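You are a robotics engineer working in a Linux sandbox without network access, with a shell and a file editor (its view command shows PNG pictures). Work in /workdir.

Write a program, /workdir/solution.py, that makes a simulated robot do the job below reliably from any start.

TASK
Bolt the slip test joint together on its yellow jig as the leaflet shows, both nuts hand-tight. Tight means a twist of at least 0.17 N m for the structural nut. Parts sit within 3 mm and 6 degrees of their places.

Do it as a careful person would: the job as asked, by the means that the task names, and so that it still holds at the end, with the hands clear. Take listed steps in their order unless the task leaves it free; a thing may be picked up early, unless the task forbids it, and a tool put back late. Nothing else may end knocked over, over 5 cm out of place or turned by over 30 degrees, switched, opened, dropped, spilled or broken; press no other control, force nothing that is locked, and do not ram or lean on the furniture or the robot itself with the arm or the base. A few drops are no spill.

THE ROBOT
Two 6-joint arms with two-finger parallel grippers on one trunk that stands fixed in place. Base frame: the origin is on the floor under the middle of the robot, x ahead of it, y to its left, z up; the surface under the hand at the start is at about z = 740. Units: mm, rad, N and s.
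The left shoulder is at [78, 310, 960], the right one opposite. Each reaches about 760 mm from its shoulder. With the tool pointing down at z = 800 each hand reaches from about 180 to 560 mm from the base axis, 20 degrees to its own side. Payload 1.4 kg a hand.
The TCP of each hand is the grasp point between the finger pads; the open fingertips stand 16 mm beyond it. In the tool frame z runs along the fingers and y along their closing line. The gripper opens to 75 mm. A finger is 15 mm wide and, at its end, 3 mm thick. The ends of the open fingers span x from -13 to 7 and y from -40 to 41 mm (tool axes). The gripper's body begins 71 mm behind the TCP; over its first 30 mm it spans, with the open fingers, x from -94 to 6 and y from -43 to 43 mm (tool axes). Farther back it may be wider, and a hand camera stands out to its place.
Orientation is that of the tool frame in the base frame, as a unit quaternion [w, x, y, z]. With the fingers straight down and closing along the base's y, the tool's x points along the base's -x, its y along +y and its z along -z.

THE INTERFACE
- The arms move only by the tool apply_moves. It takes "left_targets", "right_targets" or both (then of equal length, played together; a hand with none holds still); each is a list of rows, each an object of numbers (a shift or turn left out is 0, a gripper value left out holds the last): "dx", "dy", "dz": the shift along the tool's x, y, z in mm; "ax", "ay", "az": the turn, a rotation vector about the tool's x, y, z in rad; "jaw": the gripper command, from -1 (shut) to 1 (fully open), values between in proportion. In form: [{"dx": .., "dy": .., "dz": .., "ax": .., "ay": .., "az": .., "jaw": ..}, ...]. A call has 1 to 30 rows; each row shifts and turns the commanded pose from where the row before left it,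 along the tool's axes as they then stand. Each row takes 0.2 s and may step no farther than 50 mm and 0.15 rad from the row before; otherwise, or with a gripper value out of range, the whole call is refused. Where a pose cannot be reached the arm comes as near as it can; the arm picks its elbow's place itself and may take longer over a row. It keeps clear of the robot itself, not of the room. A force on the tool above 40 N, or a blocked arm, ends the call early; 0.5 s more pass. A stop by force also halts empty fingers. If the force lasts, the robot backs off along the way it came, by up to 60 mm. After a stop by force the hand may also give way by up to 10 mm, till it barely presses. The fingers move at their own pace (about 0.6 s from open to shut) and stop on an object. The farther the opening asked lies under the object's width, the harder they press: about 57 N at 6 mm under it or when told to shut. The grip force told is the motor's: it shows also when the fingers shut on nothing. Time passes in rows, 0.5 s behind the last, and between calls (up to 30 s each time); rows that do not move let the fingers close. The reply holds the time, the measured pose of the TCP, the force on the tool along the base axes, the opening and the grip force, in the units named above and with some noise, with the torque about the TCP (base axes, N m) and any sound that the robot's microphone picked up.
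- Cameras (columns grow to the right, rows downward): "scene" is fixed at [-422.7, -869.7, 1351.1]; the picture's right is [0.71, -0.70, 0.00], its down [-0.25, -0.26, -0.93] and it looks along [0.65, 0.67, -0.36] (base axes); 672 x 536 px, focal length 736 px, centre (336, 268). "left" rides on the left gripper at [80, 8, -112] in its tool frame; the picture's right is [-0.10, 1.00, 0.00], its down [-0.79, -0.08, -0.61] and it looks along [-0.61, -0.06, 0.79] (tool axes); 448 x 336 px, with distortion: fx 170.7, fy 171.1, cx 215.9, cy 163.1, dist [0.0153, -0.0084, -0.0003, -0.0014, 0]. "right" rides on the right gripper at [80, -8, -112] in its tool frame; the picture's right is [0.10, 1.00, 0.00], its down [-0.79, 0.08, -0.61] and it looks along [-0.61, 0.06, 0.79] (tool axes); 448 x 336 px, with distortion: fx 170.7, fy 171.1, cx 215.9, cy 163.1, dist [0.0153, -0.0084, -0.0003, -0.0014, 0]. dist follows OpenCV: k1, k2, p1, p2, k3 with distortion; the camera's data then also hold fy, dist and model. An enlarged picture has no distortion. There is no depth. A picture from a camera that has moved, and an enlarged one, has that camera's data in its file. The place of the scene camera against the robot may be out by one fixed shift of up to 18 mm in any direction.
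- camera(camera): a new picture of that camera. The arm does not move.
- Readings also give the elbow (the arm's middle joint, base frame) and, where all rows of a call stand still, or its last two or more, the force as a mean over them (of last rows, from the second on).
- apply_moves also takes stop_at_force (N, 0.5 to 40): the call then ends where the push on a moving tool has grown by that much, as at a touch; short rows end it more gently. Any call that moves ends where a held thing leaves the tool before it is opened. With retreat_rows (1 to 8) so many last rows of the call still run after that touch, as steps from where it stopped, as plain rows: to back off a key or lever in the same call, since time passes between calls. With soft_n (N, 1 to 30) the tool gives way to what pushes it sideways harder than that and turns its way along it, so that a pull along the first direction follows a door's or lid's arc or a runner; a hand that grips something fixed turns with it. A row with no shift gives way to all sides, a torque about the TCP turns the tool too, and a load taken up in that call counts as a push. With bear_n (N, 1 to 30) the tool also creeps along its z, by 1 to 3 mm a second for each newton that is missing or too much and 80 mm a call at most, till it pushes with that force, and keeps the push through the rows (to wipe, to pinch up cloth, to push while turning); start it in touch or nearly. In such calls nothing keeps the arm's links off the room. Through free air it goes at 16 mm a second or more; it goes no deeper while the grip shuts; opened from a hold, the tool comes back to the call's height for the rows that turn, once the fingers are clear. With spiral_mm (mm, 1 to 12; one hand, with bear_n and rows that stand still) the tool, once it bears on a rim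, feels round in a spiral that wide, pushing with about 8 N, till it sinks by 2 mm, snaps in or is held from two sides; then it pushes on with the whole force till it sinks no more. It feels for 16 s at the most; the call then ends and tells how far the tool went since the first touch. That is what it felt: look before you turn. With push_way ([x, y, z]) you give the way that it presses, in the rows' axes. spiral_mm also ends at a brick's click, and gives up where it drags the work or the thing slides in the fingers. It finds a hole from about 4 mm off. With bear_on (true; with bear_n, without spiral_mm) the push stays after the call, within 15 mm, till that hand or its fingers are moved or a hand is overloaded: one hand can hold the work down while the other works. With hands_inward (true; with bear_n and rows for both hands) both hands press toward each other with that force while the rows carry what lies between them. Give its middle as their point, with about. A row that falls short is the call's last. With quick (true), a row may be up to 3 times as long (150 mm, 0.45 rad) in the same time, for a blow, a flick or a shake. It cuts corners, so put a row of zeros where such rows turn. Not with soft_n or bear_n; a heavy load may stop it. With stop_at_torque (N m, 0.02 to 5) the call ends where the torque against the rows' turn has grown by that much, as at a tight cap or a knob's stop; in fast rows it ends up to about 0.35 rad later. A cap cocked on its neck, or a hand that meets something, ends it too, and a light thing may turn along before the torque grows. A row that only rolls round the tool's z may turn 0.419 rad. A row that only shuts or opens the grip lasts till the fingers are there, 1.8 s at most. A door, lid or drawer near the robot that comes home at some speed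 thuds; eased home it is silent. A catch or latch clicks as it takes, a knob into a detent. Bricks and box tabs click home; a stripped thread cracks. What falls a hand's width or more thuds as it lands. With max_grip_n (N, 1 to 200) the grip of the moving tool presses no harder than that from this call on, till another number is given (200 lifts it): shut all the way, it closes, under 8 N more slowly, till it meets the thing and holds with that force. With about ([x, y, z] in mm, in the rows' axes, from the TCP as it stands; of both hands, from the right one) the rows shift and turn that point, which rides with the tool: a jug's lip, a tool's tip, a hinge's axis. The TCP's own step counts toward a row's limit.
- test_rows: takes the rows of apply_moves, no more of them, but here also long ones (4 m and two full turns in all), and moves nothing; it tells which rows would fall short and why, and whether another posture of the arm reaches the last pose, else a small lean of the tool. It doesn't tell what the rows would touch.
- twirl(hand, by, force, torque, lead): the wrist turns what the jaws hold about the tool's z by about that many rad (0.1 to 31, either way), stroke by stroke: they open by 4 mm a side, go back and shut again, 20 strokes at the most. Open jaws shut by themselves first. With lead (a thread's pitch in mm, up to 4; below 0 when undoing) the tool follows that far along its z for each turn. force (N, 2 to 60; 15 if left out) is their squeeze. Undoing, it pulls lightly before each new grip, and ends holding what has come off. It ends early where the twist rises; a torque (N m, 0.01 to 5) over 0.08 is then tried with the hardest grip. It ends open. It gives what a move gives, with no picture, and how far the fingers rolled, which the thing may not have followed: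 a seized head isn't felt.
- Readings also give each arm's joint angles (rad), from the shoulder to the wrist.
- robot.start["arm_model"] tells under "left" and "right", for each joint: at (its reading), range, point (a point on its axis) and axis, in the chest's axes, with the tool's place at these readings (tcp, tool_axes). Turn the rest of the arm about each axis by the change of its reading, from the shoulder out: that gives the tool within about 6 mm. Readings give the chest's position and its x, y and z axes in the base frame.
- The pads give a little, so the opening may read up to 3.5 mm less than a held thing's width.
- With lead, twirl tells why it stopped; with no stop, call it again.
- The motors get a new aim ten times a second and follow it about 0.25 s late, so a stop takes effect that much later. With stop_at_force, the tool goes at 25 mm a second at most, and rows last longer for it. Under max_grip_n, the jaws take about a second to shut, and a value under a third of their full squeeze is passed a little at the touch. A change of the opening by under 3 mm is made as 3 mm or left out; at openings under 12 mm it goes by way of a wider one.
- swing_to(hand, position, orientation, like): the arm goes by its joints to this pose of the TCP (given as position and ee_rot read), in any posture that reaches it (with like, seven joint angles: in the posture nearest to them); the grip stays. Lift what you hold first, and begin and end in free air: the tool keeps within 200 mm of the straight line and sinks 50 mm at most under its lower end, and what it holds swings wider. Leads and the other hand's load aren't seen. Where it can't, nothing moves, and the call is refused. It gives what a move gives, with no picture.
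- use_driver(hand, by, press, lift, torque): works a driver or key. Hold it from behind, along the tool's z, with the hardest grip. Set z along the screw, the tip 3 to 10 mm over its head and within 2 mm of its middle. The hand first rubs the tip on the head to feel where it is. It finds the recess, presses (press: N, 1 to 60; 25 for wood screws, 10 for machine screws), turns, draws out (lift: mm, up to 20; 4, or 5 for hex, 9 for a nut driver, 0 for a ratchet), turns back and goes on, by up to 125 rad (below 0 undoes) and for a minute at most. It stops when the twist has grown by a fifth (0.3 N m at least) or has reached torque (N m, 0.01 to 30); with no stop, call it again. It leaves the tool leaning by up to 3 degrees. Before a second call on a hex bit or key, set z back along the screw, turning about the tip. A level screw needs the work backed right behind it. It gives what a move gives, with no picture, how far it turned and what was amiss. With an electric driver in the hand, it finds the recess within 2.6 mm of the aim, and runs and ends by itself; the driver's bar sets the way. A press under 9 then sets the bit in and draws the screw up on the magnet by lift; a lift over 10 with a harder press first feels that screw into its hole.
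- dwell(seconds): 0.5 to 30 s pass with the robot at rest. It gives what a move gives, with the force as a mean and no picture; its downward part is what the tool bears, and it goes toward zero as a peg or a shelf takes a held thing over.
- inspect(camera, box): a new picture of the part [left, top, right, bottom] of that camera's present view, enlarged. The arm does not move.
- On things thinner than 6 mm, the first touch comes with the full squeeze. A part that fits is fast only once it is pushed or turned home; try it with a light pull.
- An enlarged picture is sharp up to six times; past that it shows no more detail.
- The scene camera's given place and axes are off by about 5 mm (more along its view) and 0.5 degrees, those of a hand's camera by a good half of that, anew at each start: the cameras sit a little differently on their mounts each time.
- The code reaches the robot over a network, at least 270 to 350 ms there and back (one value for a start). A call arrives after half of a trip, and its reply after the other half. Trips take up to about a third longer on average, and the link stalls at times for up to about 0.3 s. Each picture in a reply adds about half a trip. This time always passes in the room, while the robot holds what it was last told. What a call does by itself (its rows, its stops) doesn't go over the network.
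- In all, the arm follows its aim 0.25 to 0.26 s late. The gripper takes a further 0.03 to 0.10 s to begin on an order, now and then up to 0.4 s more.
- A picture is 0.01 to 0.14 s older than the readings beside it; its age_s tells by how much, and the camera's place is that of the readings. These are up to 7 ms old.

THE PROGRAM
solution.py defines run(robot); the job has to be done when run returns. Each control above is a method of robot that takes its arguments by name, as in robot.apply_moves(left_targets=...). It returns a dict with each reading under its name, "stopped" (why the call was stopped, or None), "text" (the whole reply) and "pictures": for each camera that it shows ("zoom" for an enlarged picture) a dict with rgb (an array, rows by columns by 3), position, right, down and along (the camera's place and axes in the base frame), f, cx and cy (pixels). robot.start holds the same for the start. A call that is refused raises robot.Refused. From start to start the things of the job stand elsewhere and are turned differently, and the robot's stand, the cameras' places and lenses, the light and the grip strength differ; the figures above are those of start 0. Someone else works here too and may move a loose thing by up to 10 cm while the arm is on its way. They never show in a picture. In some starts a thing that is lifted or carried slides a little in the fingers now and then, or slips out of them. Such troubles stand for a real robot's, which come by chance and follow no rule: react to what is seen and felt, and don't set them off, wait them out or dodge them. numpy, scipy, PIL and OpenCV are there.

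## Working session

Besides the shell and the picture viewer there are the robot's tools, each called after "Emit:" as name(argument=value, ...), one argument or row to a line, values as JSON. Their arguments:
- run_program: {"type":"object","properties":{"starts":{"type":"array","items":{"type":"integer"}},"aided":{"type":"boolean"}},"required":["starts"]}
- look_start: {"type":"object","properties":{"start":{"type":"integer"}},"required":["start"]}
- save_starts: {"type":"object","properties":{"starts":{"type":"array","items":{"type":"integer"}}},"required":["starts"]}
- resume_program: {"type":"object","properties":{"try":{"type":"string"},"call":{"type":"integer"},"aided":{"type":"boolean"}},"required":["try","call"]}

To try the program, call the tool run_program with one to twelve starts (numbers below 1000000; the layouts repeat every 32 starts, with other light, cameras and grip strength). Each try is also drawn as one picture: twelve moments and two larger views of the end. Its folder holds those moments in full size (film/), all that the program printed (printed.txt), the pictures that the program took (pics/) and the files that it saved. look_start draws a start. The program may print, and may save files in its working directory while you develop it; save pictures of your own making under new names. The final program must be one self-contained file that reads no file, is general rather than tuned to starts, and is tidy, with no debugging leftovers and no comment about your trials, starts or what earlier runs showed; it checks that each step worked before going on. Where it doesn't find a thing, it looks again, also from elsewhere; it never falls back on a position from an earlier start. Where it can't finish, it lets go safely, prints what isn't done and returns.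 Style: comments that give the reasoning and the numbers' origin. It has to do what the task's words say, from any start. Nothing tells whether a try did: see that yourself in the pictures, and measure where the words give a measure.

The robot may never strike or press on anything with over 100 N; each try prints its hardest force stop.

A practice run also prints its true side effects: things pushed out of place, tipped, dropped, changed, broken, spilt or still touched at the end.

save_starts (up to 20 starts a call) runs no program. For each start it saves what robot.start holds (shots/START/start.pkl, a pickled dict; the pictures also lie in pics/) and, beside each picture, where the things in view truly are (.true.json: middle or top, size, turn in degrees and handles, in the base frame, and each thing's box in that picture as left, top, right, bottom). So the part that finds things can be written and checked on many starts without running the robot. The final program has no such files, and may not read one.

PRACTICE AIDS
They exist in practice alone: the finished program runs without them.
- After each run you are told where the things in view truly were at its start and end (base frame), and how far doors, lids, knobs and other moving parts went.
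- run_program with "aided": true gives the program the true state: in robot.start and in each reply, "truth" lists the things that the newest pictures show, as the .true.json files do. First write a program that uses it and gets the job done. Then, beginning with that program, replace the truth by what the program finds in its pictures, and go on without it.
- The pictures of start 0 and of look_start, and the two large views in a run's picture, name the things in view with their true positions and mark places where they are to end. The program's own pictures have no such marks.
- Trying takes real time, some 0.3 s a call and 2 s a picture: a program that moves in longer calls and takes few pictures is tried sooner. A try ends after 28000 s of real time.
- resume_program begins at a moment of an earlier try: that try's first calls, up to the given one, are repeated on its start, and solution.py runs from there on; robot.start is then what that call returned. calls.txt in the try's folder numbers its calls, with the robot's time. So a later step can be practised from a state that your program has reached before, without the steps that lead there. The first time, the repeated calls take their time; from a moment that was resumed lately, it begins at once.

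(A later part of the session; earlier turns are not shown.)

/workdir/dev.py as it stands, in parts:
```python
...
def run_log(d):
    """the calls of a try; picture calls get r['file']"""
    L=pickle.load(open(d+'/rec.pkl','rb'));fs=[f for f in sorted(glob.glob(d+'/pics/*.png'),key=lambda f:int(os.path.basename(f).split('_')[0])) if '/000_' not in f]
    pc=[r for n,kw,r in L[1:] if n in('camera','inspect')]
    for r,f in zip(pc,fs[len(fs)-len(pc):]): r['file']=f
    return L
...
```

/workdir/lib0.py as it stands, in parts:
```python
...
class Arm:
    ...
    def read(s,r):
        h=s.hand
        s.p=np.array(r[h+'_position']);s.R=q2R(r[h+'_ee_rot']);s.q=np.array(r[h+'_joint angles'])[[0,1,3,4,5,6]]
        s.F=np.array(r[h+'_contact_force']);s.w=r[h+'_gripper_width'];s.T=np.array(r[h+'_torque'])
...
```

```bash
cd /workdir && sed -n 120,250p src/a_geom.py; cat src/c_vision.py src/d_kin.py
```

```text
    def line(self, a, b, first, second, rounding=0.0):
        a, b = np.array(a, float), np.array(b, float)
        length = np.linalg.norm(b - a)
        count = max(1, int(length / self.step))
        points = a + np.outer((np.arange(count) + 0.5) / count, b - a)
        if np.any(first):
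            first, second = unit(first), unit(second)
            points -= rounding * (first + second) / (1 + first @ second)
        self.add_edges(points, unit(b - a), first, second, rounding, length / count)

    def circle(self, x, y, z, diameter, first, second):
        """A level circle; the two faces' normals are given as (outward, upward)."""
        count = int(np.pi * diameter / self.step)
        angle = np.arange(count) * 2 * np.pi / count
        out = np.c_[np.cos(angle), np.sin(angle), 0 * angle]
        normals = [unit(out * n[0] + UP * n[1]) for n in (first, second)]
        self.add_edges(out * diameter / 2 + [x, y, z], np.cross(UP, out), *normals, 0.0,
                       np.pi * diameter / count)

    def rim(self, outline, z, first, second, rounding=0.0):
        """A level polygon; the normals as for a circle."""
        for a, b in zip(outline, np.roll(outline, -1, 0)):
            out = unit([b[1] - a[1], a[0] - b[0], 0])
            self.line([*a, z], [*b, z], out * first[0] + UP * first[1],
                      out * second[0] + UP * second[1], rounding)

    def posts(self, outline, low, high, rounding=0.0, sign=1):
        """The upright edges of a prism, or with sign -1 of a hole."""
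        sides = np.roll(outline, -1, 0) - outline
        out = sign * unit(np.c_[sides[:, 1], -sides[:, 0], 0 * sides[:, 0]])
        for i, corner in enumerate(outline):
            self.line([*corner, low], [*corner, high], out[i - 1], out[i], rounding)

    def solid(self, corners, holes=(), skin=0.25):
        """A body that hides what is behind it. It is shrunk so as not to hide its own edges."""
        thinner = np.array([0, 0, 0, skin])
        self.solids.append((np.array(corners, float), faces_of(corners) + thinner,
                            [faces_of(hole) - thinner for hole in holes]))

    def prism(self, outline, low, high, rounding=0.0, holes=()):
        self.rim(outline, high, (1, 0), (0, 1), rounding)
        self.rim(outline, low, (1, 0), (0, -1), rounding)
        self.posts(outline, low + rounding, high - rounding, rounding)
        self.solid(upright(outline, low, high), holes, 0.25 + 0.5 * rounding)

    def ridge(self, points, faces, rounding):
        """A chain of edges; faces gives for each of them a third point on either face."""
        for a, b, (c, d) in zip(points, points[1:], faces):
            normals = [np.cross(b - a, own - a) for own in (c, d)]
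            normals = [-n * np.sign(n @ (other - a)) for n, other in zip(normals, (d, c))]
            self.line(a, b, *normals, rounding)

    def flanks(self, x, y, diameter, low, high):
        for side in (1, -1):
            self.line([x, y, low], [x, y, high], np.zeros(3), np.full(3, side), diameter / 2)

    def rod(self, x, y, diameter, low, high, holes=()):
        self.circle(x, y, high, diameter, (1, 0), (0, 1))
        self.circle(x, y, low, diameter, (1, 0), (0, -1))
        self.flanks(x, y, diameter, low, high)
        self.solid(upright(polygon(16, diameter * 0.98, x, y), low, high), holes)

    def bore(self, x, y, diameter, low, high):
        """Adds a hole's rims, and returns the hole for the solid that has it."""
        self.circle(x, y, high, diameter, (-1, 0), (0, 1))
        self.circle(x, y, low, diameter, (-1, 0), (0, -1))
        return upright(polygon(16, diameter, x, y), low - 1, high + 1)

    def outline(self, eye):
        """The indices and points of the edge samples that face an eye."""
        P, T, A, B = (self.edges[:, i:i + 3] for i in (0, 3, 6, 9))
        rounding = self.edges[:, 12:13]
        sight = eye - P
        first, second = (A * sight).sum(1) > 0, (B * sight).sum(1) > 0
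        flank = ~A.any(1)
        across = np.cross(T, sight)
        distance = np.linalg.norm(across, axis=1, keepdims=True) + 1e-9
        across /= distance
        side = np.where(flank, B[:, 0], np.sign((across * (A + B)).sum(1)))[:, None]
        # A rounded edge shows where the line of sight grazes it, or else at its middle.
        sine = np.minimum(rounding / distance, 0.9)
        grazing = side * across * np.sqrt(1 - sine ** 2) + np.cross(across, T) * sine
        crease = (first & second & ~flank)[:, None]
        points = P + rounding * np.where(crease, unit(A + B), grazing)
        index = np.flatnonzero(first | second | flank)
        return index, points[index]

    def contains(self, points, depth=0.0):
        """Which of the points lie at least so deep in this shape."""
        inside = np.zeros(len(points), bool)
        for _, faces, holes in self.solids:
            here = (points @ faces[:, :3].T + faces[:, 3]).max(1) < -depth
            for hole in holes:
                here &= (points @ hole[:, :3].T + hole[:, 3]).max(1) > depth
            inside |= here
        return inside

    def hides(self, eye, points):
        """Which of the points lie behind or in this shape, seen from the eye."""
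        rays = points - eye
        lengths = np.linalg.norm(rays, axis=1)
        hidden = np.zeros(len(points), bool)
        for corners, faces, holes in self.solids:
            middle = corners.mean(0)
            radius = np.linalg.norm(corners - middle, axis=1).max() + 4
            along = np.clip(rays @ (middle - eye) / lengths, 0, lengths)
            near = np.linalg.norm(eye + rays * (along / lengths)[:, None] - middle, axis=1) < radius
            near = np.flatnonzero(near & ~hidden)
            if len(near):
                enter, leave = pierce(faces, eye, rays[near])
                hit = enter < leave
                for hole in holes:
                    first, last = pierce(hole, eye, rays[near])
                    hit &= (first > enter) | (last < leave)
                hidden[near] = hit
        return hidden


def pierce(faces, eye, rays):
    """The stretch of each ray, from 0 to 1, that runs inside a convex body."""
    slope = rays @ faces[:, :3].T
    slope[np.abs(slope) < 1e-9] = 1e-9
    meet = -(faces[:, :3] @ eye + faces[:, 3]) / slope
    return (np.maximum(np.where(slope < 0, meet, -np.inf).max(1), 0),
            np.minimum(np.where(slope > 0, meet, np.inf).min(1), 1))

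# ---------------------------------------------------------------------------
# Pictures, and fitting shapes to their edges.
# ---------------------------------------------------------------------------

BINS = 8  # edge directions that are told apart in the coarse search
# Shares of a shape's edges that must show: to follow a thing, and to believe in a new one.
GOOD_FIT, SURE_FIT = 0.45, 0.6


class View:
    """A picture without distortion, with its camera's pose as the arm reads it."""

    def __init__(self, picture):
        axes = np.column_stack([picture[key] for key in ("right", "down", "along")])
        self.camera = pose(picture["position"], Rotation.from_matrix(axes).as_matrix())
        self.focal = np.array([picture["f"], picture.get("fy", picture["f"])], float)
        self.centre = np.array([picture["cx"], picture["cy"]], float) - 0.5
        rgb = np.ascontiguousarray(picture["rgb"], np.uint8)
        self.size = np.array(rgb.shape[1::-1])
        valid = np.ones(rgb.shape[:2], np.uint8)
        if "dist" in picture:
            K = np.array([[self.focal[0], 0, self.centre[0]], [0, self.focal[1], self.centre[1]], [0, 0, 1]])
            maps = cv2.initUndistortRectifyMap(K, np.array(picture["dist"], float), None, K,
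                                               tuple(map(int, self.size)), cv2.CV_32FC1)
            rgb = cv2.remap(rgb, *maps, cv2.INTER_CUBIC, borderMode=cv2.BORDER_REPLICATE)
            valid = cv2.remap(valid, *maps, cv2.INTER_NEAREST)
        else:
            # An enlarged picture is padded with black where the box has other proportions.
            valid[~rgb.any((1, 2))] = 0
            valid[:, ~rgb.any((0, 2))] = 0
        self.valid = cv2.erode(valid, np.ones((9, 9), np.uint8), borderValue=0) > 0
        self.rgb = rgb
        # The power lifts the faint edges on black parts toward those on bright ones.
        tone = cv2.GaussianBlur(255 * (rgb.astype(np.float32) / 255 + 0.03) ** 0.7, (0, 0), 0.7)
        self.slopes = [cv2.Scharr(tone, cv2.CV_32F, *order, scale=1 / 32) for order in ((1, 0), (0, 1))]
        steep = np.sqrt((self.slopes[0] ** 2 + self.slopes[1] ** 2).mean(2))
        # Most of a picture is flat, so its gentler slopes tell the grain.
        self.faint = 0.7 + 2.2 * np.percentile(steep[self.valid], 35)
        self.gaps, self.evidence = None, {}

    def pixels(self, points):
        """Pixel places and depths of points in the base frame."""
        local = (points - self.camera[:3, 3]) @ self.camera[:3, :3]
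        depth = np.maximum(local[..., 2:], 1e-3)
        return local[..., :2] / depth * self.focal + self.centre, local[..., 2]

    def rays(self, pixels):
        flat = (np.asarray(pixels, float) - self.centre) / self.focal
        return np.concatenate([flat, np.ones(flat.shape[:-1] + (1,))], -1) @ self.camera[:3, :3].T

    def cells(self, pixels):
        """Row and column of the nearest pixel, and whether that is a part of the picture."""
        column = np.clip(pixels[..., 0] + 0.5, 0, self.size[0] - 1).astype(int)
        row = np.clip(pixels[..., 1] + 0.5, 0, self.size[1] - 1).astype(int)
        return row, column, self.valid[row, column]

    def share(self, mask, points):
        """The share of some points that fall on a mask's pixels."""
        row, column, valid = self.cells(self.pixels(points)[0])
        return (mask[row, column] & valid).mean(-1)

    def edge_gaps(self):
        """For each direction and pixel, how far off the next edge of that direction is."""
        if self.gaps is None:
            gx, gy = self.slopes
            xx, yy, xy = (gx * gx).mean(2), (gy * gy).mean(2), (gx * gy).mean(2)
            angle = 0.5 * np.arctan2(2 * xy, xx - yy)
            steep = np.sqrt(xx + yy)
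            dx, dy = (np.int16(30 * steep * part) for part in (np.cos(angle), np.sin(angle)))
            edges = (cv2.Canny(dx, dy, 30 * self.faint, 60 * self.faint, L2gradient=True) > 0) & self.valid
            self.gaps = np.array([
                cv2.distanceTransform(np.uint8(~(edges & (np.abs(wrap(angle - k * np.pi / BINS, np.pi)) < 0.36))),
                                      cv2.DIST_L2, 3) for k in range(BINS)])
        return self.gaps

    def edge_evidence(self, blur):
        """Nearness to an edge of each direction, less what is usual round there: clutter counts nothing."""
        blur = round(2 * blur) / 2
        if blur not in self.evidence:
            near = np.exp(-0.5 * (self.edge_gaps() / blur) ** 2)
            usual = np.array([cv2.blur(layer, (int(20 * blur),) * 2) for layer in near])
            self.evidence[blur] = np.float32((near - usual) * self.valid)
        return self.evidence[blur]

    def edges_across(self, pixels, normals, reach):
        """Places (px along each normal) and strengths of the edges within reach of some pixels."""
        steps = np.arange(-np.ceil(reach) - 1, np.ceil(reach) + 1.1, 0.5)
        tangents = normals[:, ::-1] * [-1, 1]
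        gx = gy = 0
        for aside in (-1.0, 1.0):
            where = np.float32((pixels + aside * tangents)[:, None] + steps[:, None] * normals[:, None])
            gx, gy = (total + cv2.remap(slope, where, None, cv2.INTER_CUBIC, borderMode=cv2.BORDER_REPLICATE) / 2
                      for total, slope in zip((gx, gy), self.slopes))
        across = ((gx * normals[:, :1, None] + gy * normals[:, 1:, None]) ** 2).mean(2)
        steep = np.sqrt(across)
        before, here, after = steep[:, :-2], steep[:, 1:-1], steep[:, 2:]
        peak = (here > before) & (here >= after)
        places = steps[1:-1] + peak * 0.25 * (before - after) / np.minimum(before - 2 * here + after, -1e-6)
        aligned = (across / ((gx ** 2 + gy ** 2).mean(2) + 1e-6))[:, 1:-1]
        return places, peak * here * aligned ** 4


class Contour:
    """Those edge samples of some placed shapes that a view can see, a few pixels apart."""

    def __init__(self, view, bodies, cover=(), limit=700):
        self.view = view
        eye = view.camera[:3, 3]
        parts = []
        for shape, T in bodies:
            index, points = shape.outline(apply(inverse(T), eye))
            along = shape.edges[index, 3:6] * shape.edges[index, 13:]
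            parts.append(np.c_[apply(T, points), along @ T[:3, :3].T])
        rows = np.vstack(parts)
        pixels, depth = view.pixels(rows[:, :3])
        inside = view.cells(pixels)[2] & (depth > 15)
        rows, pixels = rows[inside], pixels[inside]
        lengths = np.linalg.norm(view.pixels(rows[:, :3] + rows[:, 3:6])[0] - pixels, axis=1)
        spacing = max(2.5, lengths.sum() / limit)
        chosen = np.diff(np.cumsum(np.minimum(lengths / spacing, 1)) // 1, prepend=0) > 0
        rows = rows[chosen]
        for shape, T in list(cover) + list(bodies):
            back = inverse(T)
            rows = rows[~shape.hides(apply(back, eye), apply(back, rows[:, :3]))]
        self.points, self.along = rows[:, :3], rows[:, 3:]
        pixels = view.pixels(self.points)[0]
        self.normals = unit(view.pixels(self.points + self.along)[0] - pixels)[:, ::-1] * [1, -1]

    def __len__(self):
        return len(self.points)

    def coarse_scores(self, turns, shifts, blur):
        """For many trial motions, how many samples then lie within about blur px of a fitting edge."""
        gaps = self.view.edge_gaps()
        points = self.points @ turns.transpose(0, 2, 1) + shifts[:, None]
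        pixels = self.view.pixels(points)[0]
        along = self.view.pixels(points + self.along @ turns.transpose(0, 2, 1))[0] - pixels
        direction = np.round(np.arctan2(-along[..., 0], along[..., 1]) * BINS / np.pi).astype(int) % BINS
        row, column, valid = self.view.cells(pixels)
        return np.where(valid, np.exp(-0.5 * (gaps[direction, row, column] / blur) ** 2), 0.25).sum(1)

    def shift_scores(self, shifts, blur):
        """For many shifts, the mean evidence of edges under the samples."""
        direction = np.round(np.arctan2(self.normals[:, 1], self.normals[:, 0]) * BINS / np.pi).astype(int) % BINS
        row, column, _ = self.view.cells(self.view.pixels(self.points + shifts[:, None])[0])
        return self.view.edge_evidence(blur)[direction, row, column].mean(1)

    def pull(self, motion, pivot, blur):
        """How each sample's pixel moves with the pose, how far off its edge is, and the trust in that."""
        view = self.view
        points = apply(motion, self.points)
        pixels, depth = view.pixels(points)
        places, strength = view.edges_across(pixels, self.normals, 2.5 * blur + 0.5)
        near = np.exp(-0.5 * (places / blur) ** 2)
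        clear = strength ** 2 / (strength ** 2 + view.faint ** 2)
        share = near * clear * np.sqrt(strength)
        best = (np.arange(len(places)), share.argmax(1))
        # Beside a far stronger edge, a weak one is mostly the halo that sharpening leaves.
        trust = (near * clear)[best] * np.minimum(1, 3 * strength[best] / (strength.max(1) + 1e-6))
        flat = (pixels - view.centre) / view.focal
        scaled = self.normals * view.focal
        by_shift = (np.c_[scaled, -(scaled * flat).sum(1)] / depth[:, None]) @ view.camera[:3, :3].T
        return np.c_[by_shift, np.cross(points - pivot, by_shift)], places[best], trust * view.cells(pixels)[2]


class Fit:
    """The motion that lays shapes on their edges, its covariance, and how well they then fit."""

    def __init__(self, motion, covariance, trust, surprise):
        self.motion, self.covariance = motion, covariance
        self.count = len(trust)
        self.quality = trust.mean() if self.count >= 8 else 0.0
        self.merit = self.quality - 0.004 * surprise


def moved(bodies, motion):
    return [(shape, motion @ T) for shape, T in bodies]


def hunt(views, bodies, cover, pivot, prior, tries=500):
    """A few promising motions within the prior, by random search that narrows round the best."""
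    random = np.random.default_rng(0)
    contours = [c for c in (Contour(view, bodies, cover, 260) for view in views) if len(c)]
    if not contours:
        return []
    root = np.linalg.cholesky(prior)
    J = np.vstack([c.pull(np.eye(4), pivot, 0.5)[0] for c in contours]) @ root
    scatter = np.sqrt((J ** 2).sum(1).mean())
    if scatter < 1.5:
        return []
    count = sum(map(len, contours))
    # Directions that hardly show in the pictures may be searched in longer steps.
    values, vectors = np.linalg.eigh(J.T @ J / len(J))
    trials = random.normal(size=(3 * tries, 6)) * 1.3
    for blur in np.geomspace(max(scatter / 3, 1.5), 1.2, 5):
        steps = trials @ root.T
        turns = rotation(steps[:, 3:])
        shifts = pivot + steps[:, :3] - turns @ pivot
        score = sum(c.coarse_scores(turns, shifts, blur) for c in contours) / count
        score -= 0.004 * (trials ** 2).sum(1)
        best = []
        for i in np.argsort(-score)[:120]:
            if all(np.sqrt((((trials[i] - b) @ vectors) ** 2) @ values) > blur for b in best):
                best.append(trials[i])
                if len(best) == 8:
                    break
        stride = np.minimum(0.5 * blur / np.sqrt(np.maximum(values, 1e-9)), 0.6)
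        children = np.repeat(best, tries // len(best), 0)
        trials = np.vstack([best, children + random.normal(size=children.shape) * stride @ vectors.T])
    return [twist(root @ b, pivot) for b in best[:3]]


def settle(views, bodies, cover, pivot, prior, motion, blurs):
    """Gauss-Newton on the distances to the nearest edges, within an ever narrower band."""
    stiffness = np.linalg.inv(prior)
    information, trust = stiffness, np.zeros(0)
    for band in blurs:
        contours = [c for c in (Contour(view, moved(bodies, motion), cover) for view in views) if len(c)]
        if not contours:
            break
        extra = np.eye(4)
        for blur in band:
            centre = apply(extra @ motion, pivot)
            J, off, trust = map(np.concatenate, zip(*(c.pull(extra, centre, blur) for c in contours)))
            # Neighbouring samples err together, so each counts as if good to 1.5 px only.
            weight = trust / max(1.5, blur) ** 2
            information = J.T @ (J * weight[:, None]) + stiffness
            step = np.linalg.solve(information, J.T @ (weight * off) - stiffness @ untwist(extra @ motion, pivot))
            extra = twist(step, centre) @ extra
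        motion = extra @ motion
    step = untwist(motion, pivot)
    return Fit(motion, np.linalg.inv(information), trust, step @ stiffness @ step)


def fit(views, bodies, cover, pivot, prior):
    """Moves the bodies together, about the pivot and within the prior, onto their edges."""
    starts = [np.eye(4)] + hunt(views, bodies, cover, pivot, prior)
    rough = max((settle(views, bodies, cover, pivot, prior, motion, [(3, 2.5, 2, 1.5, 1.2)]) for motion in starts),
                key=lambda result: result.merit)
    return settle(views, bodies, cover, pivot, prior, rough.motion, [(1.5, 1.2, 1.0, 1.0)])

# ---------------------------------------------------------------------------
# Kinematics in closed form. All functions here also take stacks of poses.
# ---------------------------------------------------------------------------

# Link sizes, from the points and axes of robot.start["arm_model"].
SHOULDER, UPPER_ARM, FOREARM, WRIST = 20.0, 264.0, 252.2, 73.9
STRAIGHT_ELBOW = 0.240
TCP_FROM_WRIST = np.array([44.0, 0.0, 166.4])
DOWN = np.diag([-1.0, 1.0, -1.0])


def about(axis, angle):
    angle = np.asarray(angle, float)
    return rotation(angle.reshape(-1, 1) * np.eye(3)[axis]).reshape(angle.shape + (3, 3))


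def poses(places, turns):
    T = np.zeros(np.broadcast_shapes(np.shape(places)[:-1], turns.shape[:-2]) + (4, 4))
    T[..., :3, :3], T[..., :3, 3], T[..., 3, 3] = turns, places, 1
    return T


def hand_turn(heading, tilt):
    """Fingers that close level and point toward a heading, tilted up from straight down.

    With a positive tilt the camera is below the hand, with a negative one above it.
    """
    return about(2, heading) @ about(1, -np.asarray(tilt, float)) @ DOWN


class Chain:
    def __init__(self, start, side):
        model = start["arm_model"][side]
        self.base = np.array(start["chest position"]) + [*model["point"][0][:2], model["point"][1][2]]
        # The model lists a third joint that this arm lacks. The right arm counts some joints
        # the other way round, but their ranges are symmetric where it matters.
        self.limits = np.delete(np.array(model["range"], float), 2, 0)

    def forward(self, q):
        """The tool's pose, and for each joint a point on its axis and that axis."""
        q = np.moveaxis(np.asarray(q, float), -1, 0)
        plane = about(2, -q[0])
        out, side, up = (plane[..., k] for k in range(3))
        pitch = q[1] + q[2] + q[3]
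        points = [self.base + 0 * out, self.base + SHOULDER * out]
        for length, angle in ((UPPER_ARM, q[1]), (FOREARM, q[1] + q[2] - STRAIGHT_ELBOW), (WRIST, pitch)):
            points.append(points[-1] + length * (np.sin(angle)[..., None] * out + np.cos(angle)[..., None] * up))
        wrist = plane @ about(1, pitch - np.pi)
        R = wrist @ about(0, q[4] - np.pi / 2) @ about(2, q[5]) @ DOWN
        axes = [-up, side, side, side, wrist[..., 0], -R[..., 2]]
        return poses(points[-1] + R @ TCP_FROM_WRIST, R), np.stack(points + points[-1:], -2), np.stack(axes, -2)

    def joints(self, T, offsets=0.0):
        """The joint angles of a tool pose, and their least margin (rad); 60 mm of spare reach count as 1."""
        R = T[..., :3, :3]
        x, y, z = np.moveaxis(T[..., :3, 3] - R @ TCP_FROM_WRIST - self.base, -1, 0)
        heading = np.arctan2(y, x)
        M = about(2, -heading) @ R @ DOWN
        pitch = np.arctan2(M[..., 0, 2], M[..., 2, 2]) + np.pi
        out, up = np.hypot(x, y) - SHOULDER - WRIST * np.sin(pitch), z - WRIST * np.cos(pitch)
        cosine = (out ** 2 + up ** 2 - UPPER_ARM ** 2 - FOREARM ** 2) / (2 * UPPER_ARM * FOREARM)
        bend = np.arccos(np.clip(cosine, -1, 1))
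        lift = np.arctan2(out, up) - np.arctan2(FOREARM * np.sin(bend), UPPER_ARM + FOREARM * np.cos(bend))
        q = np.stack([-heading, lift, bend + STRAIGHT_ELBOW, wrap(pitch - lift - bend - STRAIGHT_ELBOW),
                      np.pi / 2 - np.arcsin(np.clip(M[..., 1, 2], -1, 1)),
                      np.arctan2(M[..., 1, 0], M[..., 1, 1])], -1)
        margin = np.minimum(q - offsets - self.limits[:, 0], self.limits[:, 1] - q + offsets).min(-1)
        return q, np.minimum(margin, (UPPER_ARM + FOREARM - np.hypot(out, up)) / 60)

    def jacobian(self, q):
        T, points, axes = self.forward(q)
        return np.c_[np.cross(axes, T[:3, 3] - points), axes].T

    def weight_torques(self, q, load=0.0):
        """N m on each joint from the links, taken as point masses of a light arm, and a load (kg)."""
        T, points, axes = self.forward(q)
        places = np.array([(points[1] + points[2]) / 2, (points[2] + points[3]) / 2, points[4],
                           apply(T, [-30, 0, -100]), T[:3, 3]])
        weights = 9.81e-3 * np.array([1.0, 1.0, 0.45, 0.8, load])
        borne = np.arange(6)[:, None] <= [1, 2, 3, 5, 5]
        levers = ((places - points[:, None]) * (borne * weights)[..., None]).sum(1)
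        return (np.cross(levers, -UP) * axes).sum(1)
```

```bash
cd /workdir && echo "== 23"; grep -v "measure\|home \|travel" runs/011_start23/dbg.txt | tail -32 | cut -c1-210; echo "== 3"; grep -v "measure\|home \|travel" runs/011_start3/dbg.txt | tail -42 | cut -c1-210
```

```text
== 23
421  665.0    held q 0.81 n 204 [-0.3, 0.0, 0.5, -0.0, 2.1, 0.0]
421  665.0   lowered to 11.3 miss [-6.2, -4.3, -8.7, 0.1, -0.3, -0.0] F [-8.5, -6.1, 6.7] TRUE [559, 77, 814] y-52 t0
423  667.9    held q 0.84 n 195 [0.0, 0.0, -0.1, 0.1, 0.1, -0.1]
423  667.9   line up miss [-6.1, -4.2, 3.4, 0.4, -0.4, 0.0] F [1.5, 1.6, 0.5]
427  672.0    held q 0.87 n 200 [-0.0, 0.0, -0.0, 0.0, 0.1, -0.0]
427  672.0   line up miss [0.9, 0.8, -2.2, 0.0, 0.0, 0.1] F [-6.1, -5.2, 0.9]
431  676.1    held q 0.85 n 204 [0.0, 0.0, 0.0, -0.1, 0.0, 0.1]
431  676.1   line up miss [1.6, -0.0, 1.0, -0.2, -0.3, -0.3] F [2.9, 0.7, 0.0]
435  680.3    held q 0.87 n 198 [-0.0, -0.0, 0.0, 0.0, -0.0, -0.0]
435  680.3   line up miss [-1.6, -0.6, -0.7, -0.0, 0.2, 0.0] F [-6.7, -4.7, 0.4]
439  684.3    held q 0.79 n 207 [-0.1, 0.0, 0.2, -0.0, -0.0, 0.0]
439  684.3   line up miss [0.3, 0.8, 1.9, 0.2, -0.1, 0.0] F [0.8, 1.1, -1.3]
442  688.3    held q 0.84 n 203 [0.0, -0.0, -0.1, 0.0, 0.4, -0.0]
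442  688.3   lowered to 11.3 miss [-4.0, -2.6, -9.3, -0.5, 0.8, 0.0] F [-2.8, -3.3, 5.0] TRUE [557, 75, 814] y-52 t1
444  690.5    held q 0.83 n 188 [-0.2, 0.0, 0.4, -0.1, 0.0, 0.1]
444  690.5   line up miss [-4.8, -3.3, 1.3, -0.4, 0.7, 0.0] F [8.4, 5.5, -2.2]
448  694.7    held q 0.87 n 195 [-0.0, -0.0, 0.1, 0.0, -0.0, -0.0]
448  694.7   line up miss [1.1, 0.9, -2.6, 0.2, -0.1, 0.1] F [-3.8, -3.3, -0.6]
452  699.0    held q 0.84 n 198 [0.2, 0.0, -0.4, 0.0, 0.1, -0.0]
452  699.0   line up miss [0.5, 0.2, -0.6, 0.0, 0.1, -0.0] F [-4.3, -3.0, -0.2]
452  699.0 SETBACK the washer doesn't go down
454  703.6 offer washer -30 cost 0.64 ht 29/46 margin 1.07
457  706.5    held q 0.87 n 156 [-0.3, 0.0, 0.6, -0.2, -0.3, 0.2]
459  709.2    held q 0.86 n 201 [0.2, 0.0, -0.2, 0.0, 0.1, -0.0]
459  709.2   line up miss [2.3, 1.9, -1.8, -0.1, -0.1, -0.1] F [3.3, 2.3, 0.5]
461  711.3    held q 0.84 n 201 [-0.0, -0.0, 0.1, 0.0, 0.0, -0.0]
461  711.3   line up miss [0.2, 0.4, 0.0, -0.0, 0.0, -0.1] F [-9.3, -7.0, 1.4]
463  714.2    held q 0.72 n 214 [0.4, -0.2, -3.0, -0.1, 11.7, 0.2]
463  714.2   lowered to 11.3 miss [0.2, 0.8, -7.6, 5.8, -10.4, 0.2] F [-4.0, -3.2, 9.9] TRUE [553, 72, 811] y-63 t15
465  716.5    held q 0.68 n 211 [0.8, 0.1, -1.4, 0.1, 0.1, -0.1]
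465  716.5   line up miss [1.8, 1.5, 3.0, 5.9, -10.4, 0.2] F [-3.6, -3.3, -0.8]
465  716.5 end; real 1356 s, cpu 166 s
== 3
110  212.3   at 0 miss [-0.8, 0.1, -1.1, -0.3, -0.2, -0.1] F [1.0, -0.7, 2.1]
111  214.4   shut 28.6 [-1.0, 0.0, -0.2, -0.2, -0.1, -0.2]
113  216.7    held q 0.92 n 340 [0.3, -0.2, 0.1, 0.4, -0.3, -0.2]
113  216.7 offer washer 30 cost 0.16 ht 20/29 margin 1.02
116  222.1    held q 0.88 n 207 [-0.3, 0.0, 0.5, -0.0, -0.2, 0.0]
118  225.2    held q 0.89 n 252 [0.3, -0.0, -0.3, -0.1, 0.1, 0.0]
118  225.2   line up miss [1.4, -0.3, -0.3, -0.1, -0.1, -0.3] F [-9.1, -4.8, 0.3]
122  229.5    held q 0.89 n 254 [-0.0, 0.0, 0.1, -0.0, -0.1, -0.0]
122  229.5   line up miss [0.9, 0.5, 1.1, 0.2, -0.1, -0.2] F [2.8, 0.4, -0.4]
124  232.6    held q 0.87 n 221 [0.1, -0.0, -0.2, 0.0, -0.2, -0.0]
124  232.6   lowered to 37.3 miss [-0.0, 0.6, -1.0, 0.3, 0.2, 0.2] F [-2.3, -1.2, 2.1] TRUE [550, -71, 806] y-72 t1
126  236.3    held q 0.8 n 181 [0.8, -0.1, -1.1, 0.0, 0.6, -0.0]
126  236.3   lowered to 1.99 miss [1.6, 1.2, 0.3, 0.5, -0.5, 0.4] F [-5.6, -3.3, 3.0] TRUE [550, -71, 770] y-72 t1
129  241.1 confirm washer 30 True [-0.8, -0.8, 0.4, -0.1, -0.3, 0.0] TRUE [550, -71, 768] y-72 t0
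129  241.1 CHECKPOINT 3
129  241.1 take washer [459.77, -286.98, 758.87] right cost 0.24 ht 2/20 skew [0.0, 0.0] 
134  250.7   at 15 miss [0.5, 0.6, -1.2, 0.1, 0.2, -0.2] F [-0.4, 0.4, 2.6]
136  253.5   at 0 miss [0.2, 0.4, -1.5, -0.0, -0.2, -0.3] F [0.1, -0.6, 2.1]
137  256.0   shut 28.6 [-0.1, 0.4, -0.6, -0.0, -0.2, -0.3]
139  258.4    held q 0.89 n 363 [-0.8, -0.2, 0.1, 0.3, -0.4, -0.1]
139  258.4 offer washer -30 cost 0.17 ht 20/19 margin 0.74
142  263.1    held q 0.93 n 243 [-0.2, 0.0, 0.3, -0.0, -0.1, 0.0]
144  266.1    held q 0.93 n 280 [-0.0, 0.0, 0.1, -0.1, 0.0, 0.0]
144  266.1   line up miss [0.2, 0.1, -2.3, -0.1, 0.0, -0.1] F [0.1, 0.4, 2.1]
146  269.2    held q 0.87 n 253 [0.1, 0.0, -0.2, -0.1, 0.0, 0.0]
146  269.2   lowered to 37.3 miss [-0.3, 0.1, -1.3, -0.1, -0.2, -0.1] F [1.4, 0.6, 1.7] TRUE [550, -130, 807] y-75 t0
148  272.8    held q 0.83 n 190 [0.7, -0.1, -0.9, 0.1, 0.7, -0.0]
148  272.8   lowered to 2.15 miss [1.6, 1.2, -3.1, 0.3, -0.7, -0.1] F [-0.6, -0.3, 1.6] TRUE [550, -130, 772] y-75 t0
151  277.5 confirm washer -30 True [-0.8, -0.6, 0.7, -0.1, -0.3, -0.0] TRUE [550, -130, 768] y-75 t0
151  277.5 CHECKPOINT 4
151  277.5 take cover plate [514.0, 188.87, 745.45] left cost 2.42 ht -83/50 skew [0.0, 0.0] 
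157  294.3   at 15 miss [-0.1, 0.5, -1.2, 0.1, 0.4, 0.6] F [-5.5, -0.6, 1.5]
159  297.0   at 0 miss [-0.1, 0.6, 0.1, 0.0, 0.1, 0.6] F [-5.9, -1.3, 2.1]
160  299.6   shut 49.4 [-0.5, 0.7, 0.1, 0.1, 0.2, 0.5]
162  302.2    held q 0.73 n 425 [0.5, 0.2, -1.0, -0.2, -0.1, -0.4]
162  302.2 offer cover plate 0 cost 1.44 ht -90/51 margin 0.31
165  307.4    held q 0.8 n 307 [0.1, -0.2, -0.1, -0.1, 0.0, 0.1]
167  311.1    held q 0.74 n 344 [0.1, -0.0, -0.1, 0.3, 0.1, -0.1]
167  311.1   line up miss [-3.1, -0.4, 1.3, -0.5, 0.7, -0.3] F [-11.4, 6.2, -1.5]
171  315.5    held q 0.77 n 350 [-0.1, -0.0, 0.1, -0.1, -0.0, 0.0]
171  315.5   line up miss [0.5, -0.8, 3.6, -0.4, -0.6, -0.2] F [11.4, -6.2, -4.2]
174  321.6 end; real 558 s, cpu 106 s
```

```bash
cd /workdir && for d in runs/010_start* runs/011_start*; do echo "== $d"; grep "lowered to\|offer\|SETBACK\|HALTED" $d/dbg.txt | cut -c1-150 | awk '{$1="";$2=""; print}' | sed 's/, /,/g' | head -0; done; grep "HALTED\|nut set\|nut started" runs/011_start16/dbg.txt | cut -c1-260; sed -n 1,400p runs/011_start16/calls.txt | head -5
```

```text
== runs/010_start0
== runs/010_start16
== runs/010_start4
== runs/010_start7
== runs/011_start16
== runs/011_start23
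== runs/011_start3
== runs/011_start7
408  656.0   nut set, miss [-0.7, -0.4, -1.2, -0.5, 0.1, -0.6] F [5.7, 2.7, 1.7] TRUE [551, 30, 817] y-18 t1
410  662.2   nut started [-0.01, -0.65, 12.25] lean 1.36 TRUE [550, 30, 814] y-78 t0
574 1049.4   HALTED stopped in row 21 (left hand): the torque grew by the amount asked; the commanded pose is now the measured one [-4.7, 3.7, -0.7] [-0.09, -0.25, -0.03]
579 1056.6   HALTED stopped in row 4 (left hand): the torque grew by the amount asked; the commanded pose is now the measured one [1.5, -1.8, 0.1] [0.03, 0.08, -0.01]
604 1107.8   nut set, miss [1.0, 0.1, -1.3, 0.6, -0.2, -0.1] F [10.0, 0.0, 3.4] TRUE [550, -30, 814] y62 t0
607 1118.2   nut started [0.59, -0.83, 12.5] lean 2.4 TRUE [550, -30, 814] y-58 t0
772 1496.9   HALTED stopped in row 5 (right hand): the torque grew by the amount asked; the commanded pose is now the measured one [-7.0, -2.9, -1.8] [0.18, 0.19, 0.08]
780 1506.6   HALTED stopped in row 4 (right hand): the torque grew by the amount asked; the commanded pose is now the measured one [-8.9, -2.9, 0.2] [0.14, -0.2, -0.07]
1 4.3 s apply_moves
2 4.7 s inspect
3 5.5 s camera
4 12.3 s apply_moves
5 12.7 s camera
```

```bash
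cd /workdir && grep -v "travel" runs/011_start23/dbg.txt | awk '$1>=412 && $1<=445' | cut -c1-170 | grep -v "measure jig\|held q"; tail -12 runs/011_start3/dbg.txt | cut -c1-200; cat runs/011_start3/printed.txt | tail -20 | cut -c1-300; tail -5 runs/011_start3/calls.txt; ls runs/011_start3 runs/011_start3/film
```

```text
412  655.0    measure bolt q 0.7 n 138 [0.3, 0.3, 0.6, 0.1, -0.1, 0.0] chi 1.61
412  655.0   line up miss [-4.8, -3.9, 0.3, -0.3, 0.5, 0.0] F [-3.8, -3.5, -1.6]
412  655.0      home [-4.8, -3.9, 0.3, -0.3, 0.5, 0.0] lead [1.7, 1.7, 1.8, 0.4, -0.3, 0.1]
413  657.0      home [4.3, 4.0, 1.4, 0.3, -0.4, -0.0] lead [-1.7, -1.1, 2.1, 0.2, 0.1, 0.1]
414  658.1      home [0.7, 0.4, -4.2, -0.2, 0.3, 0.0] lead [0.1, 0.5, 2.6, 0.3, -0.1, 0.1]
416  659.1    measure bolt q 0.67 n 135 [0.1, 0.3, -0.0, -0.0, -0.1, -0.0] chi 0.69
416  659.1   line up miss [0.8, 1.1, -2.8, -0.0, 0.1, 0.1] F [-4.9, -2.9, 0.6]
416  659.1      home [0.8, 1.1, -2.8, -0.0, 0.1, 0.1] lead [0.3, 0.7, 1.0, 0.2, 0.0, 0.1]
417  661.1      home [-1.1, -0.6, -0.8, -0.1, 0.1, -0.0] lead [0.9, 1.5, -1.0, 0.2, 0.1, 0.1]
419  662.1    measure bolt q 0.68 n 120 [0.3, 0.4, -0.0, -0.0, 0.0, -0.3] chi 0.94
419  662.1   line up miss [0.2, 0.5, 1.1, -0.2, -0.0, 0.0] F [0.7, 0.2, 0.3]
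421  665.0    measure bolt q 0.67 n 121 [0.2, 0.2, -0.5, 0.0, -0.0, 0.0] chi 1.05
421  665.0   lowered to 11.3 miss [-6.2, -4.3, -8.7, 0.1, -0.3, -0.0] F [-8.5, -6.1, 6.7] TRUE [559, 77, 814] y-52 t0
423  667.9    measure bolt q 0.57 n 121 [0.2, 0.2, 0.5, -0.1, 0.1, -0.0] chi 1.66
423  667.9   line up miss [-6.1, -4.2, 3.4, 0.4, -0.4, 0.0] F [1.5, 1.6, 0.5]
423  667.9      home [-6.1, -4.2, 3.4, 0.4, -0.4, 0.0] lead [0.4, 1.3, -1.3, 0.1, 0.1, 0.1]
424  669.9      home [4.7, 3.6, 2.6, -0.0, 0.1, 0.0] lead [-3.9, -1.7, 1.1, 0.4, -0.2, 0.2]
425  671.0      home [1.9, 1.7, -1.5, -0.3, 0.5, 0.1] lead [-2.0, -0.2, 2.1, 0.4, -0.1, 0.2]
427  672.0    measure bolt q 0.66 n 133 [0.3, 0.2, 0.1, 0.1, -0.1, 0.0] chi 0.77
427  672.0   line up miss [0.9, 0.8, -2.2, 0.0, 0.0, 0.1] F [-6.1, -5.2, 0.9]
427  672.0      home [0.9, 0.8, -2.2, 0.0, 0.0, 0.1] lead [-1.2, 0.5, 1.5, 0.3, 0.1, 0.2]
428  674.0      home [0.4, 0.4, -0.9, 0.0, 0.1, 0.0] lead [-0.6, 1.1, -0.1, 0.3, 0.1, 0.2]
429  675.1      home [0.2, -0.6, -0.5, -0.2, -0.2, -0.3] lead [-0.4, 1.2, -0.5, 0.3, 0.1, 0.2]
431  676.1    measure bolt q 0.65 n 119 [0.3, -0.0, 0.3, -0.0, 0.1, 0.0] chi 1.16
431  676.1   line up miss [1.6, -0.0, 1.0, -0.2, -0.3, -0.3] F [2.9, 0.7, 0.0]
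431  676.1      home [1.6, -0.0, 1.0, -0.2, -0.3, -0.3] lead [-0.4, 1.0, -0.7, 0.2, 0.1, 0.1]
432  678.2      home [1.0, -0.3, 0.4, -0.2, -0.1, -0.3] lead [0.8, 1.0, 0.0, 0.1, -0.2, -0.0]
433  679.3      home [-0.5, 0.3, 0.1, 0.0, 0.1, 0.0] lead [1.2, 0.9, 0.2, 0.0, -0.2, -0.2]
435  680.3    measure bolt q 0.7 n 135 [0.2, 0.1, 0.0, 0.1, -0.1, 0.2] chi 0.57
435  680.3   line up miss [-1.6, -0.6, -0.7, -0.0, 0.2, 0.0] F [-6.7, -4.7, 0.4]
435  680.3      home [-1.6, -0.6, -0.7, -0.0, 0.2, 0.0] lead [1.0, 1.0, 0.2, 0.0, -0.2, -0.2]
436  682.3      home [0.3, 0.8, 2.1, 0.2, -0.1, 0.1] lead [-0.1, 0.6, -0.3, 0.0, -0.0, -0.2]
437  683.3      home [0.3, 0.9, 1.8, 0.2, -0.1, 0.1] lead [-0.0, 0.9, 0.6, 0.1, -0.0, -0.1]
439  684.3    measure bolt q 0.57 n 118 [0.2, 0.3, 0.5, -0.1, 0.1, -0.4] chi 1.71
439  684.3   line up miss [0.3, 0.8, 1.9, 0.2, -0.1, 0.0] F [0.8, 1.1, -1.3]
439  684.3      home [0.3, 0.8, 1.9, 0.2, -0.1, 0.0] lead [0.1, 1.3, 1.3, 0.2, -0.1, -0.1]
442  688.3    measure bolt q 0.61 n 115 [0.2, 0.4, -0.5, 0.0, -0.0, 0.3] chi 1.22
442  688.3   lowered to 11.3 miss [-4.0, -2.6, -9.3, -0.5, 0.8, 0.0] F [-2.8, -3.3, 5.0] TRUE [557, 75, 814] y-52 t1
444  690.5    measure bolt q 0.64 n 123 [0.3, 0.3, 0.9, -0.1, 0.1, -0.1] chi 2.49
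444  690.5   line up miss [-4.8, -3.3, 1.3, -0.4, 0.7, 0.0] F [8.4, 5.5, -2.2]
444  690.5      home [-4.8, -3.3, 1.3, -0.4, 0.7, 0.0] lead [0.3, 1.8, 2.6, 0.3, -0.1, -0.1]
445  692.6      home [2.1, 1.6, -0.6, 0.2, -0.3, -0.0] lead [-3.0, -0.5, 3.5, 0.0, 0.3, -0.1]
168  313.4      home [-0.4, -0.1, 7.0, -0.4, -0.6, -0.0] lead [2.7, -3.6, 4.6, -1.1, -0.2, -0.5]
169  314.4      home [-2.6, 1.1, -2.0, 0.1, 0.2, -0.1] lead [2.5, -3.6, 7.4, -1.3, -0.4, -0.5]
171  315.5    held q 0.77 n 350 [-0.1, -0.0, 0.1, -0.1, -0.0, 0.0]
171  315.5    measure jig q 0.86 n 342 [0.6, -0.7, 1.1, -0.2, -0.1, -0.1] chi 2.7
171  315.5    measure bolt q 0.58 n 127 [0.3, -0.4, -0.0, 0.1, -0.0, 0.0] chi 1.07
171  315.5    measure bolt q 0.66 n 26 [0.2, 0.0, -0.0, 0.0, 0.1, 0.2] chi 0.56
171  315.5   line up miss [0.5, -0.8, 3.6, -0.4, -0.6, -0.2] F [11.4, -6.2, -4.2]
171  315.5      home [0.5, -0.8, 3.6, -0.4, -0.6, -0.2] lead [1.5, -3.2, 6.7, -1.2, -0.4, -0.5]
172  319.0   HALTED stopped in row 1 (left hand): the force on the tool passed its limit at 40 N (the readings are from after the stop); the commanded pose is now the measured one [4.1, -0.8, -3.3] [-
172  319.0 SETBACK stopped in row 1 (left hand): the force on the tool passed its limit at 40 N (the readings are from after the stop); the commanded pose is now the measured one
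174  321.6   HALTED stopped in row 2 (left hand): the force on the tool passed its limit at 40 N (the readings are from after the stop); the commanded pose is now the measured one [6.2, -3.8, -7.2] [-
174  321.6 end; real 558 s, cpu 106 s
Not done: stopped in row 2 (left hand): the force on the tool passed its limit at 40 N (the readings are from after the stop); the commanded pose is now the measured one
170 315.5 s apply_moves
171 315.8 s inspect
172 319.0 s apply_moves
173 320.0 s apply_moves
174 321.6 s apply_moves
runs/011_start3:
calls.txt
ck0.pkl
dbg.txt
film
film.png
pics
printed.txt
rec.pkl
solution.py

runs/011_start3/film:
00_0s.png
01_19s.png
02_38s.png
03_59s.png
04_97s.png
05_119s.png
06_142s.png
07_171s.png
08_200s.png
09_239s.png
10_284s.png
11_322s.png
```

```bash
cd /workdir && grep -v "travel" runs/011_start3/dbg.txt | awk '$1>=162 && $1<=169' | cut -c1-170; cat > t40.py <<'E'
exec(open('dev.py').read())
L=run_log('runs/011_start3')
for i in range(163,175):
    n,kw,r=L[i]
    print(i,n,r.get('file',''),np.round(r['left_position'],1) if 'left_position' in r else '',np.round(r['left_contact_force'],1) if 'left_position' in r else '',r.get('left_gripper_width'),r['time_s'])
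    if 'left_targets' in kw and len(kw['left_targets'])<3: print('    ',[{k:round(v,3) for k,v in x.items()} for x in kw['left_targets']])
    if r.get('pictures'): print('    ',[(t['name'],t['centre'],t.get('tilt')) for t in r['truth'] if 'bolt' in t['name'] or 'cover' in t['name']])
print(L[172][2]['text'][:900])
E
python t40.py
```

```text
162  302.2    held q 0.73 n 425 [0.5, 0.2, -1.0, -0.2, -0.1, -0.4]
162  302.2 offer cover plate 0 cost 1.44 ht -90/51 margin 0.31
164  307.4    measure jig q 0.69 n 254 [3.2, -3.7, -4.8, -0.3, 0.4, -0.2] chi 2.91
164  307.4    measure tray q 0.76 n 128 [-0.3, -0.2, 0.4, -0.1, 0.3, 0.0] chi 1.09
165  307.4    held q 0.8 n 307 [0.1, -0.2, -0.1, -0.1, 0.0, 0.1]
165  307.4    measure jig q 0.83 n 384 [0.0, -0.3, -0.5, -0.2, 0.2, -0.1] chi 1.4
165  307.4    measure bolt q 0.66 n 159 [-0.1, -0.6, 0.3, 0.2, -0.3, 0.0] chi 1.54
165  307.4    measure bolt q 0.65 n 74 [0.3, -0.3, 0.1, 0.1, 0.1, -0.0] chi 0.94
167  311.1    held q 0.74 n 344 [0.1, -0.0, -0.1, 0.3, 0.1, -0.1]
167  311.1    measure jig q 0.83 n 346 [1.8, -1.3, 0.1, -0.2, 0.1, -0.1] chi 1.93
167  311.1    measure bolt q 0.69 n 150 [0.2, -0.7, 1.2, 0.3, -0.1, -0.1] chi 3.33
167  311.1    measure bolt q 0.6 n 28 [-0.1, 0.0, 0.0, -0.0, -0.1, 0.0] chi 0.44
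167  311.1   line up miss [-3.1, -0.4, 1.3, -0.5, 0.7, -0.3] F [-11.4, 6.2, -1.5]
167  311.1      home [-3.1, -0.4, 1.3, -0.5, 0.7, -0.3] lead [4.8, -3.3, 3.7, -0.8, -0.7, -0.3]
168  313.4      home [-0.4, -0.1, 7.0, -0.4, -0.6, -0.0] lead [2.7, -3.6, 4.6, -1.1, -0.2, -0.5]
169  314.4      home [-2.6, 1.1, -2.0, 0.1, 0.2, -0.1] lead [2.5, -3.6, 7.4, -1.3, -0.4, -0.5]
163 apply_moves  [ 539.7 -100.4  873.7] [ 2.9 -0.9 -0.8] 49.4 307.4Traceback (most recent call last):
  File "/workdir/t40.py", line 5, in <module>
    print(i,n,r.get('file',''),np.round(r['left_position'],1) if 'left_position' in r else '',np.round(r['left_contact_force'],1) if 'left_position' in r else '',r.get('left_gripper_width'),r['time_s'])
                                                                                                                                                                                              ~^^^^^^^^^^
KeyError: 'time_s'
```

```bash
cd /workdir && sed -i "s/,r\['time_s'\])/,r.get('time_s'))/" t40.py && python t40.py | cut -c1-330
```

```text
163 apply_moves  [ 539.7 -100.4  873.7] [ 2.9 -0.9 -0.8] 49.4 307.4
164 camera runs/011_start3/pics/195_left.png   None None
     [('cover plate', [429.0, 182.0, 761.0], 0), ('cover plate', [542.0, -94.0, 849.0], 1), ('structural bolt', [550.0, -130.0, 784.0], 0), ('structural bolt', [550.0, -70.0, 784.0], 0), ('bolt board', [548.0, -359.0, 750.0], 0)]
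165 inspect runs/011_start3/pics/196_zoom.png   None None
     [('cover plate', [429.0, 182.0, 761.0], 0), ('cover plate', [542.0, -94.0, 849.0], 1), ('structural bolt', [550.0, -130.0, 784.0], 0), ('structural bolt', [550.0, -70.0, 784.0], 0), ('bolt board', [548.0, -359.0, 750.0], 0)]
166 apply_moves  [ 554.9 -107.1  843.5] [-11.4   6.2  -1.5] 49.4 311.1
167 inspect runs/011_start3/pics/198_zoom.png   None None
     [('cover plate', [429.0, 182.0, 761.0], 0), ('cover plate', [554.0, -100.0, 819.0], 1), ('structural bolt', [550.0, -130.0, 784.0], 0), ('structural bolt', [550.0, -70.0, 784.0], 0), ('bolt board', [548.0, -359.0, 750.0], 0)]
168 apply_moves  [ 553.1 -107.9  837.5] [12.4 -7.5 -6.1] 49.4 313.4
     [{'dx': -2.621, 'dy': 0.916, 'dz': 0.918, 'ax': 0.003, 'ay': -0.008, 'az': -0.002}]
169 apply_moves  [ 555.2 -109.7  847.1] [ 2.7 -1.  -2.4] 49.4 314.4
     [{'dx': -2.558, 'dy': 0.075, 'dz': -1.435, 'ax': -0.003, 'ay': -0.001, 'az': 0.005}]
170 apply_moves  [ 551.7 -107.8  841.6] [11.4 -6.2 -4.2] 49.4 315.5
     [{'dx': 0.846, 'dy': -1.309, 'dz': 0.181, 'ax': 0.002, 'ay': -0.0, 'az': -0.001}]
171 inspect runs/011_start3/pics/203_zoom.png   None None
     [('cover plate', [429.0, 182.0, 761.0], 0), ('cover plate', [549.0, -99.0, 816.0], 1), ('structural bolt', [550.0, -130.0, 784.0], 0), ('structural bolt', [550.0, -70.0, 784.0], 0), ('bolt board', [548.0, -359.0, 750.0], 0)]
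172 apply_moves  [ 558.3 -113.5  833. ] [ 4.1 -0.8 -3.3] 49.4 319.0
     [{'dx': -7.913, 'dy': 12.554, 'dz': 3.492, 'ax': -0.001, 'ay': -0.006, 'az': 0.008}]
173 apply_moves  [ 559.5 -114.4  837.9] [-9.2  4.  -1.5] 49.4 320.0
     [{'dx': 0.0, 'dy': 0.0, 'dz': 0.0, 'ax': 0.0, 'ay': 0.0, 'az': 0.0, 'jaw': -1.0}]
174 apply_moves  [ 554.6 -108.   799.5] [ 6.2 -3.8 -7.2] 49.3 321.6
time_s: 319.0
left_position: [558.3, -113.5, 833.0]
left_ee_rot: [0.358, 0.646, 0.586, -0.334]
left_contact_force: [4.1, -0.8, -3.3]
left_torque: [-0.11, -0.03, -0.05]
left_gripper_width: 49.4
left_gripper_force: 54.8
left_joint angles: [0.536, 1.351, 0.0, 0.473, 0.632, 0.738, -0.819]
left_elbow: [298.9, 157.9, 1018.2]
left hand out of reach, approached as far as the arm can: row 1 (row 1: the arm is stretched; short by 8.0 mm and 0.0 rad)
right_position: [272.7, -444.7, 1000.9]
right_ee_rot: [-0.011, 0.009, 1.0, 0.008]
right_contact_force: [-0.3, 0.0, 0.0]
right_torque: [-0.02, -0.02, -0.03]
right_gripper_width: 74.6
right_gripper_force: 0.1
right_joint angles: [-0.517, 0.113, 0.0, 1.628, 1.428, 1.567, -0.501]
right_elbow: [103.0, -325.1, 1221.9]
left joints allow a turn about the tool's z of: [1.222, 0.0]
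chest position: [0.0, 0.0, 960.0]
chest axes: [[1.0, 0.0, 0.0], [0.0, 1.0, 0.0], 
```

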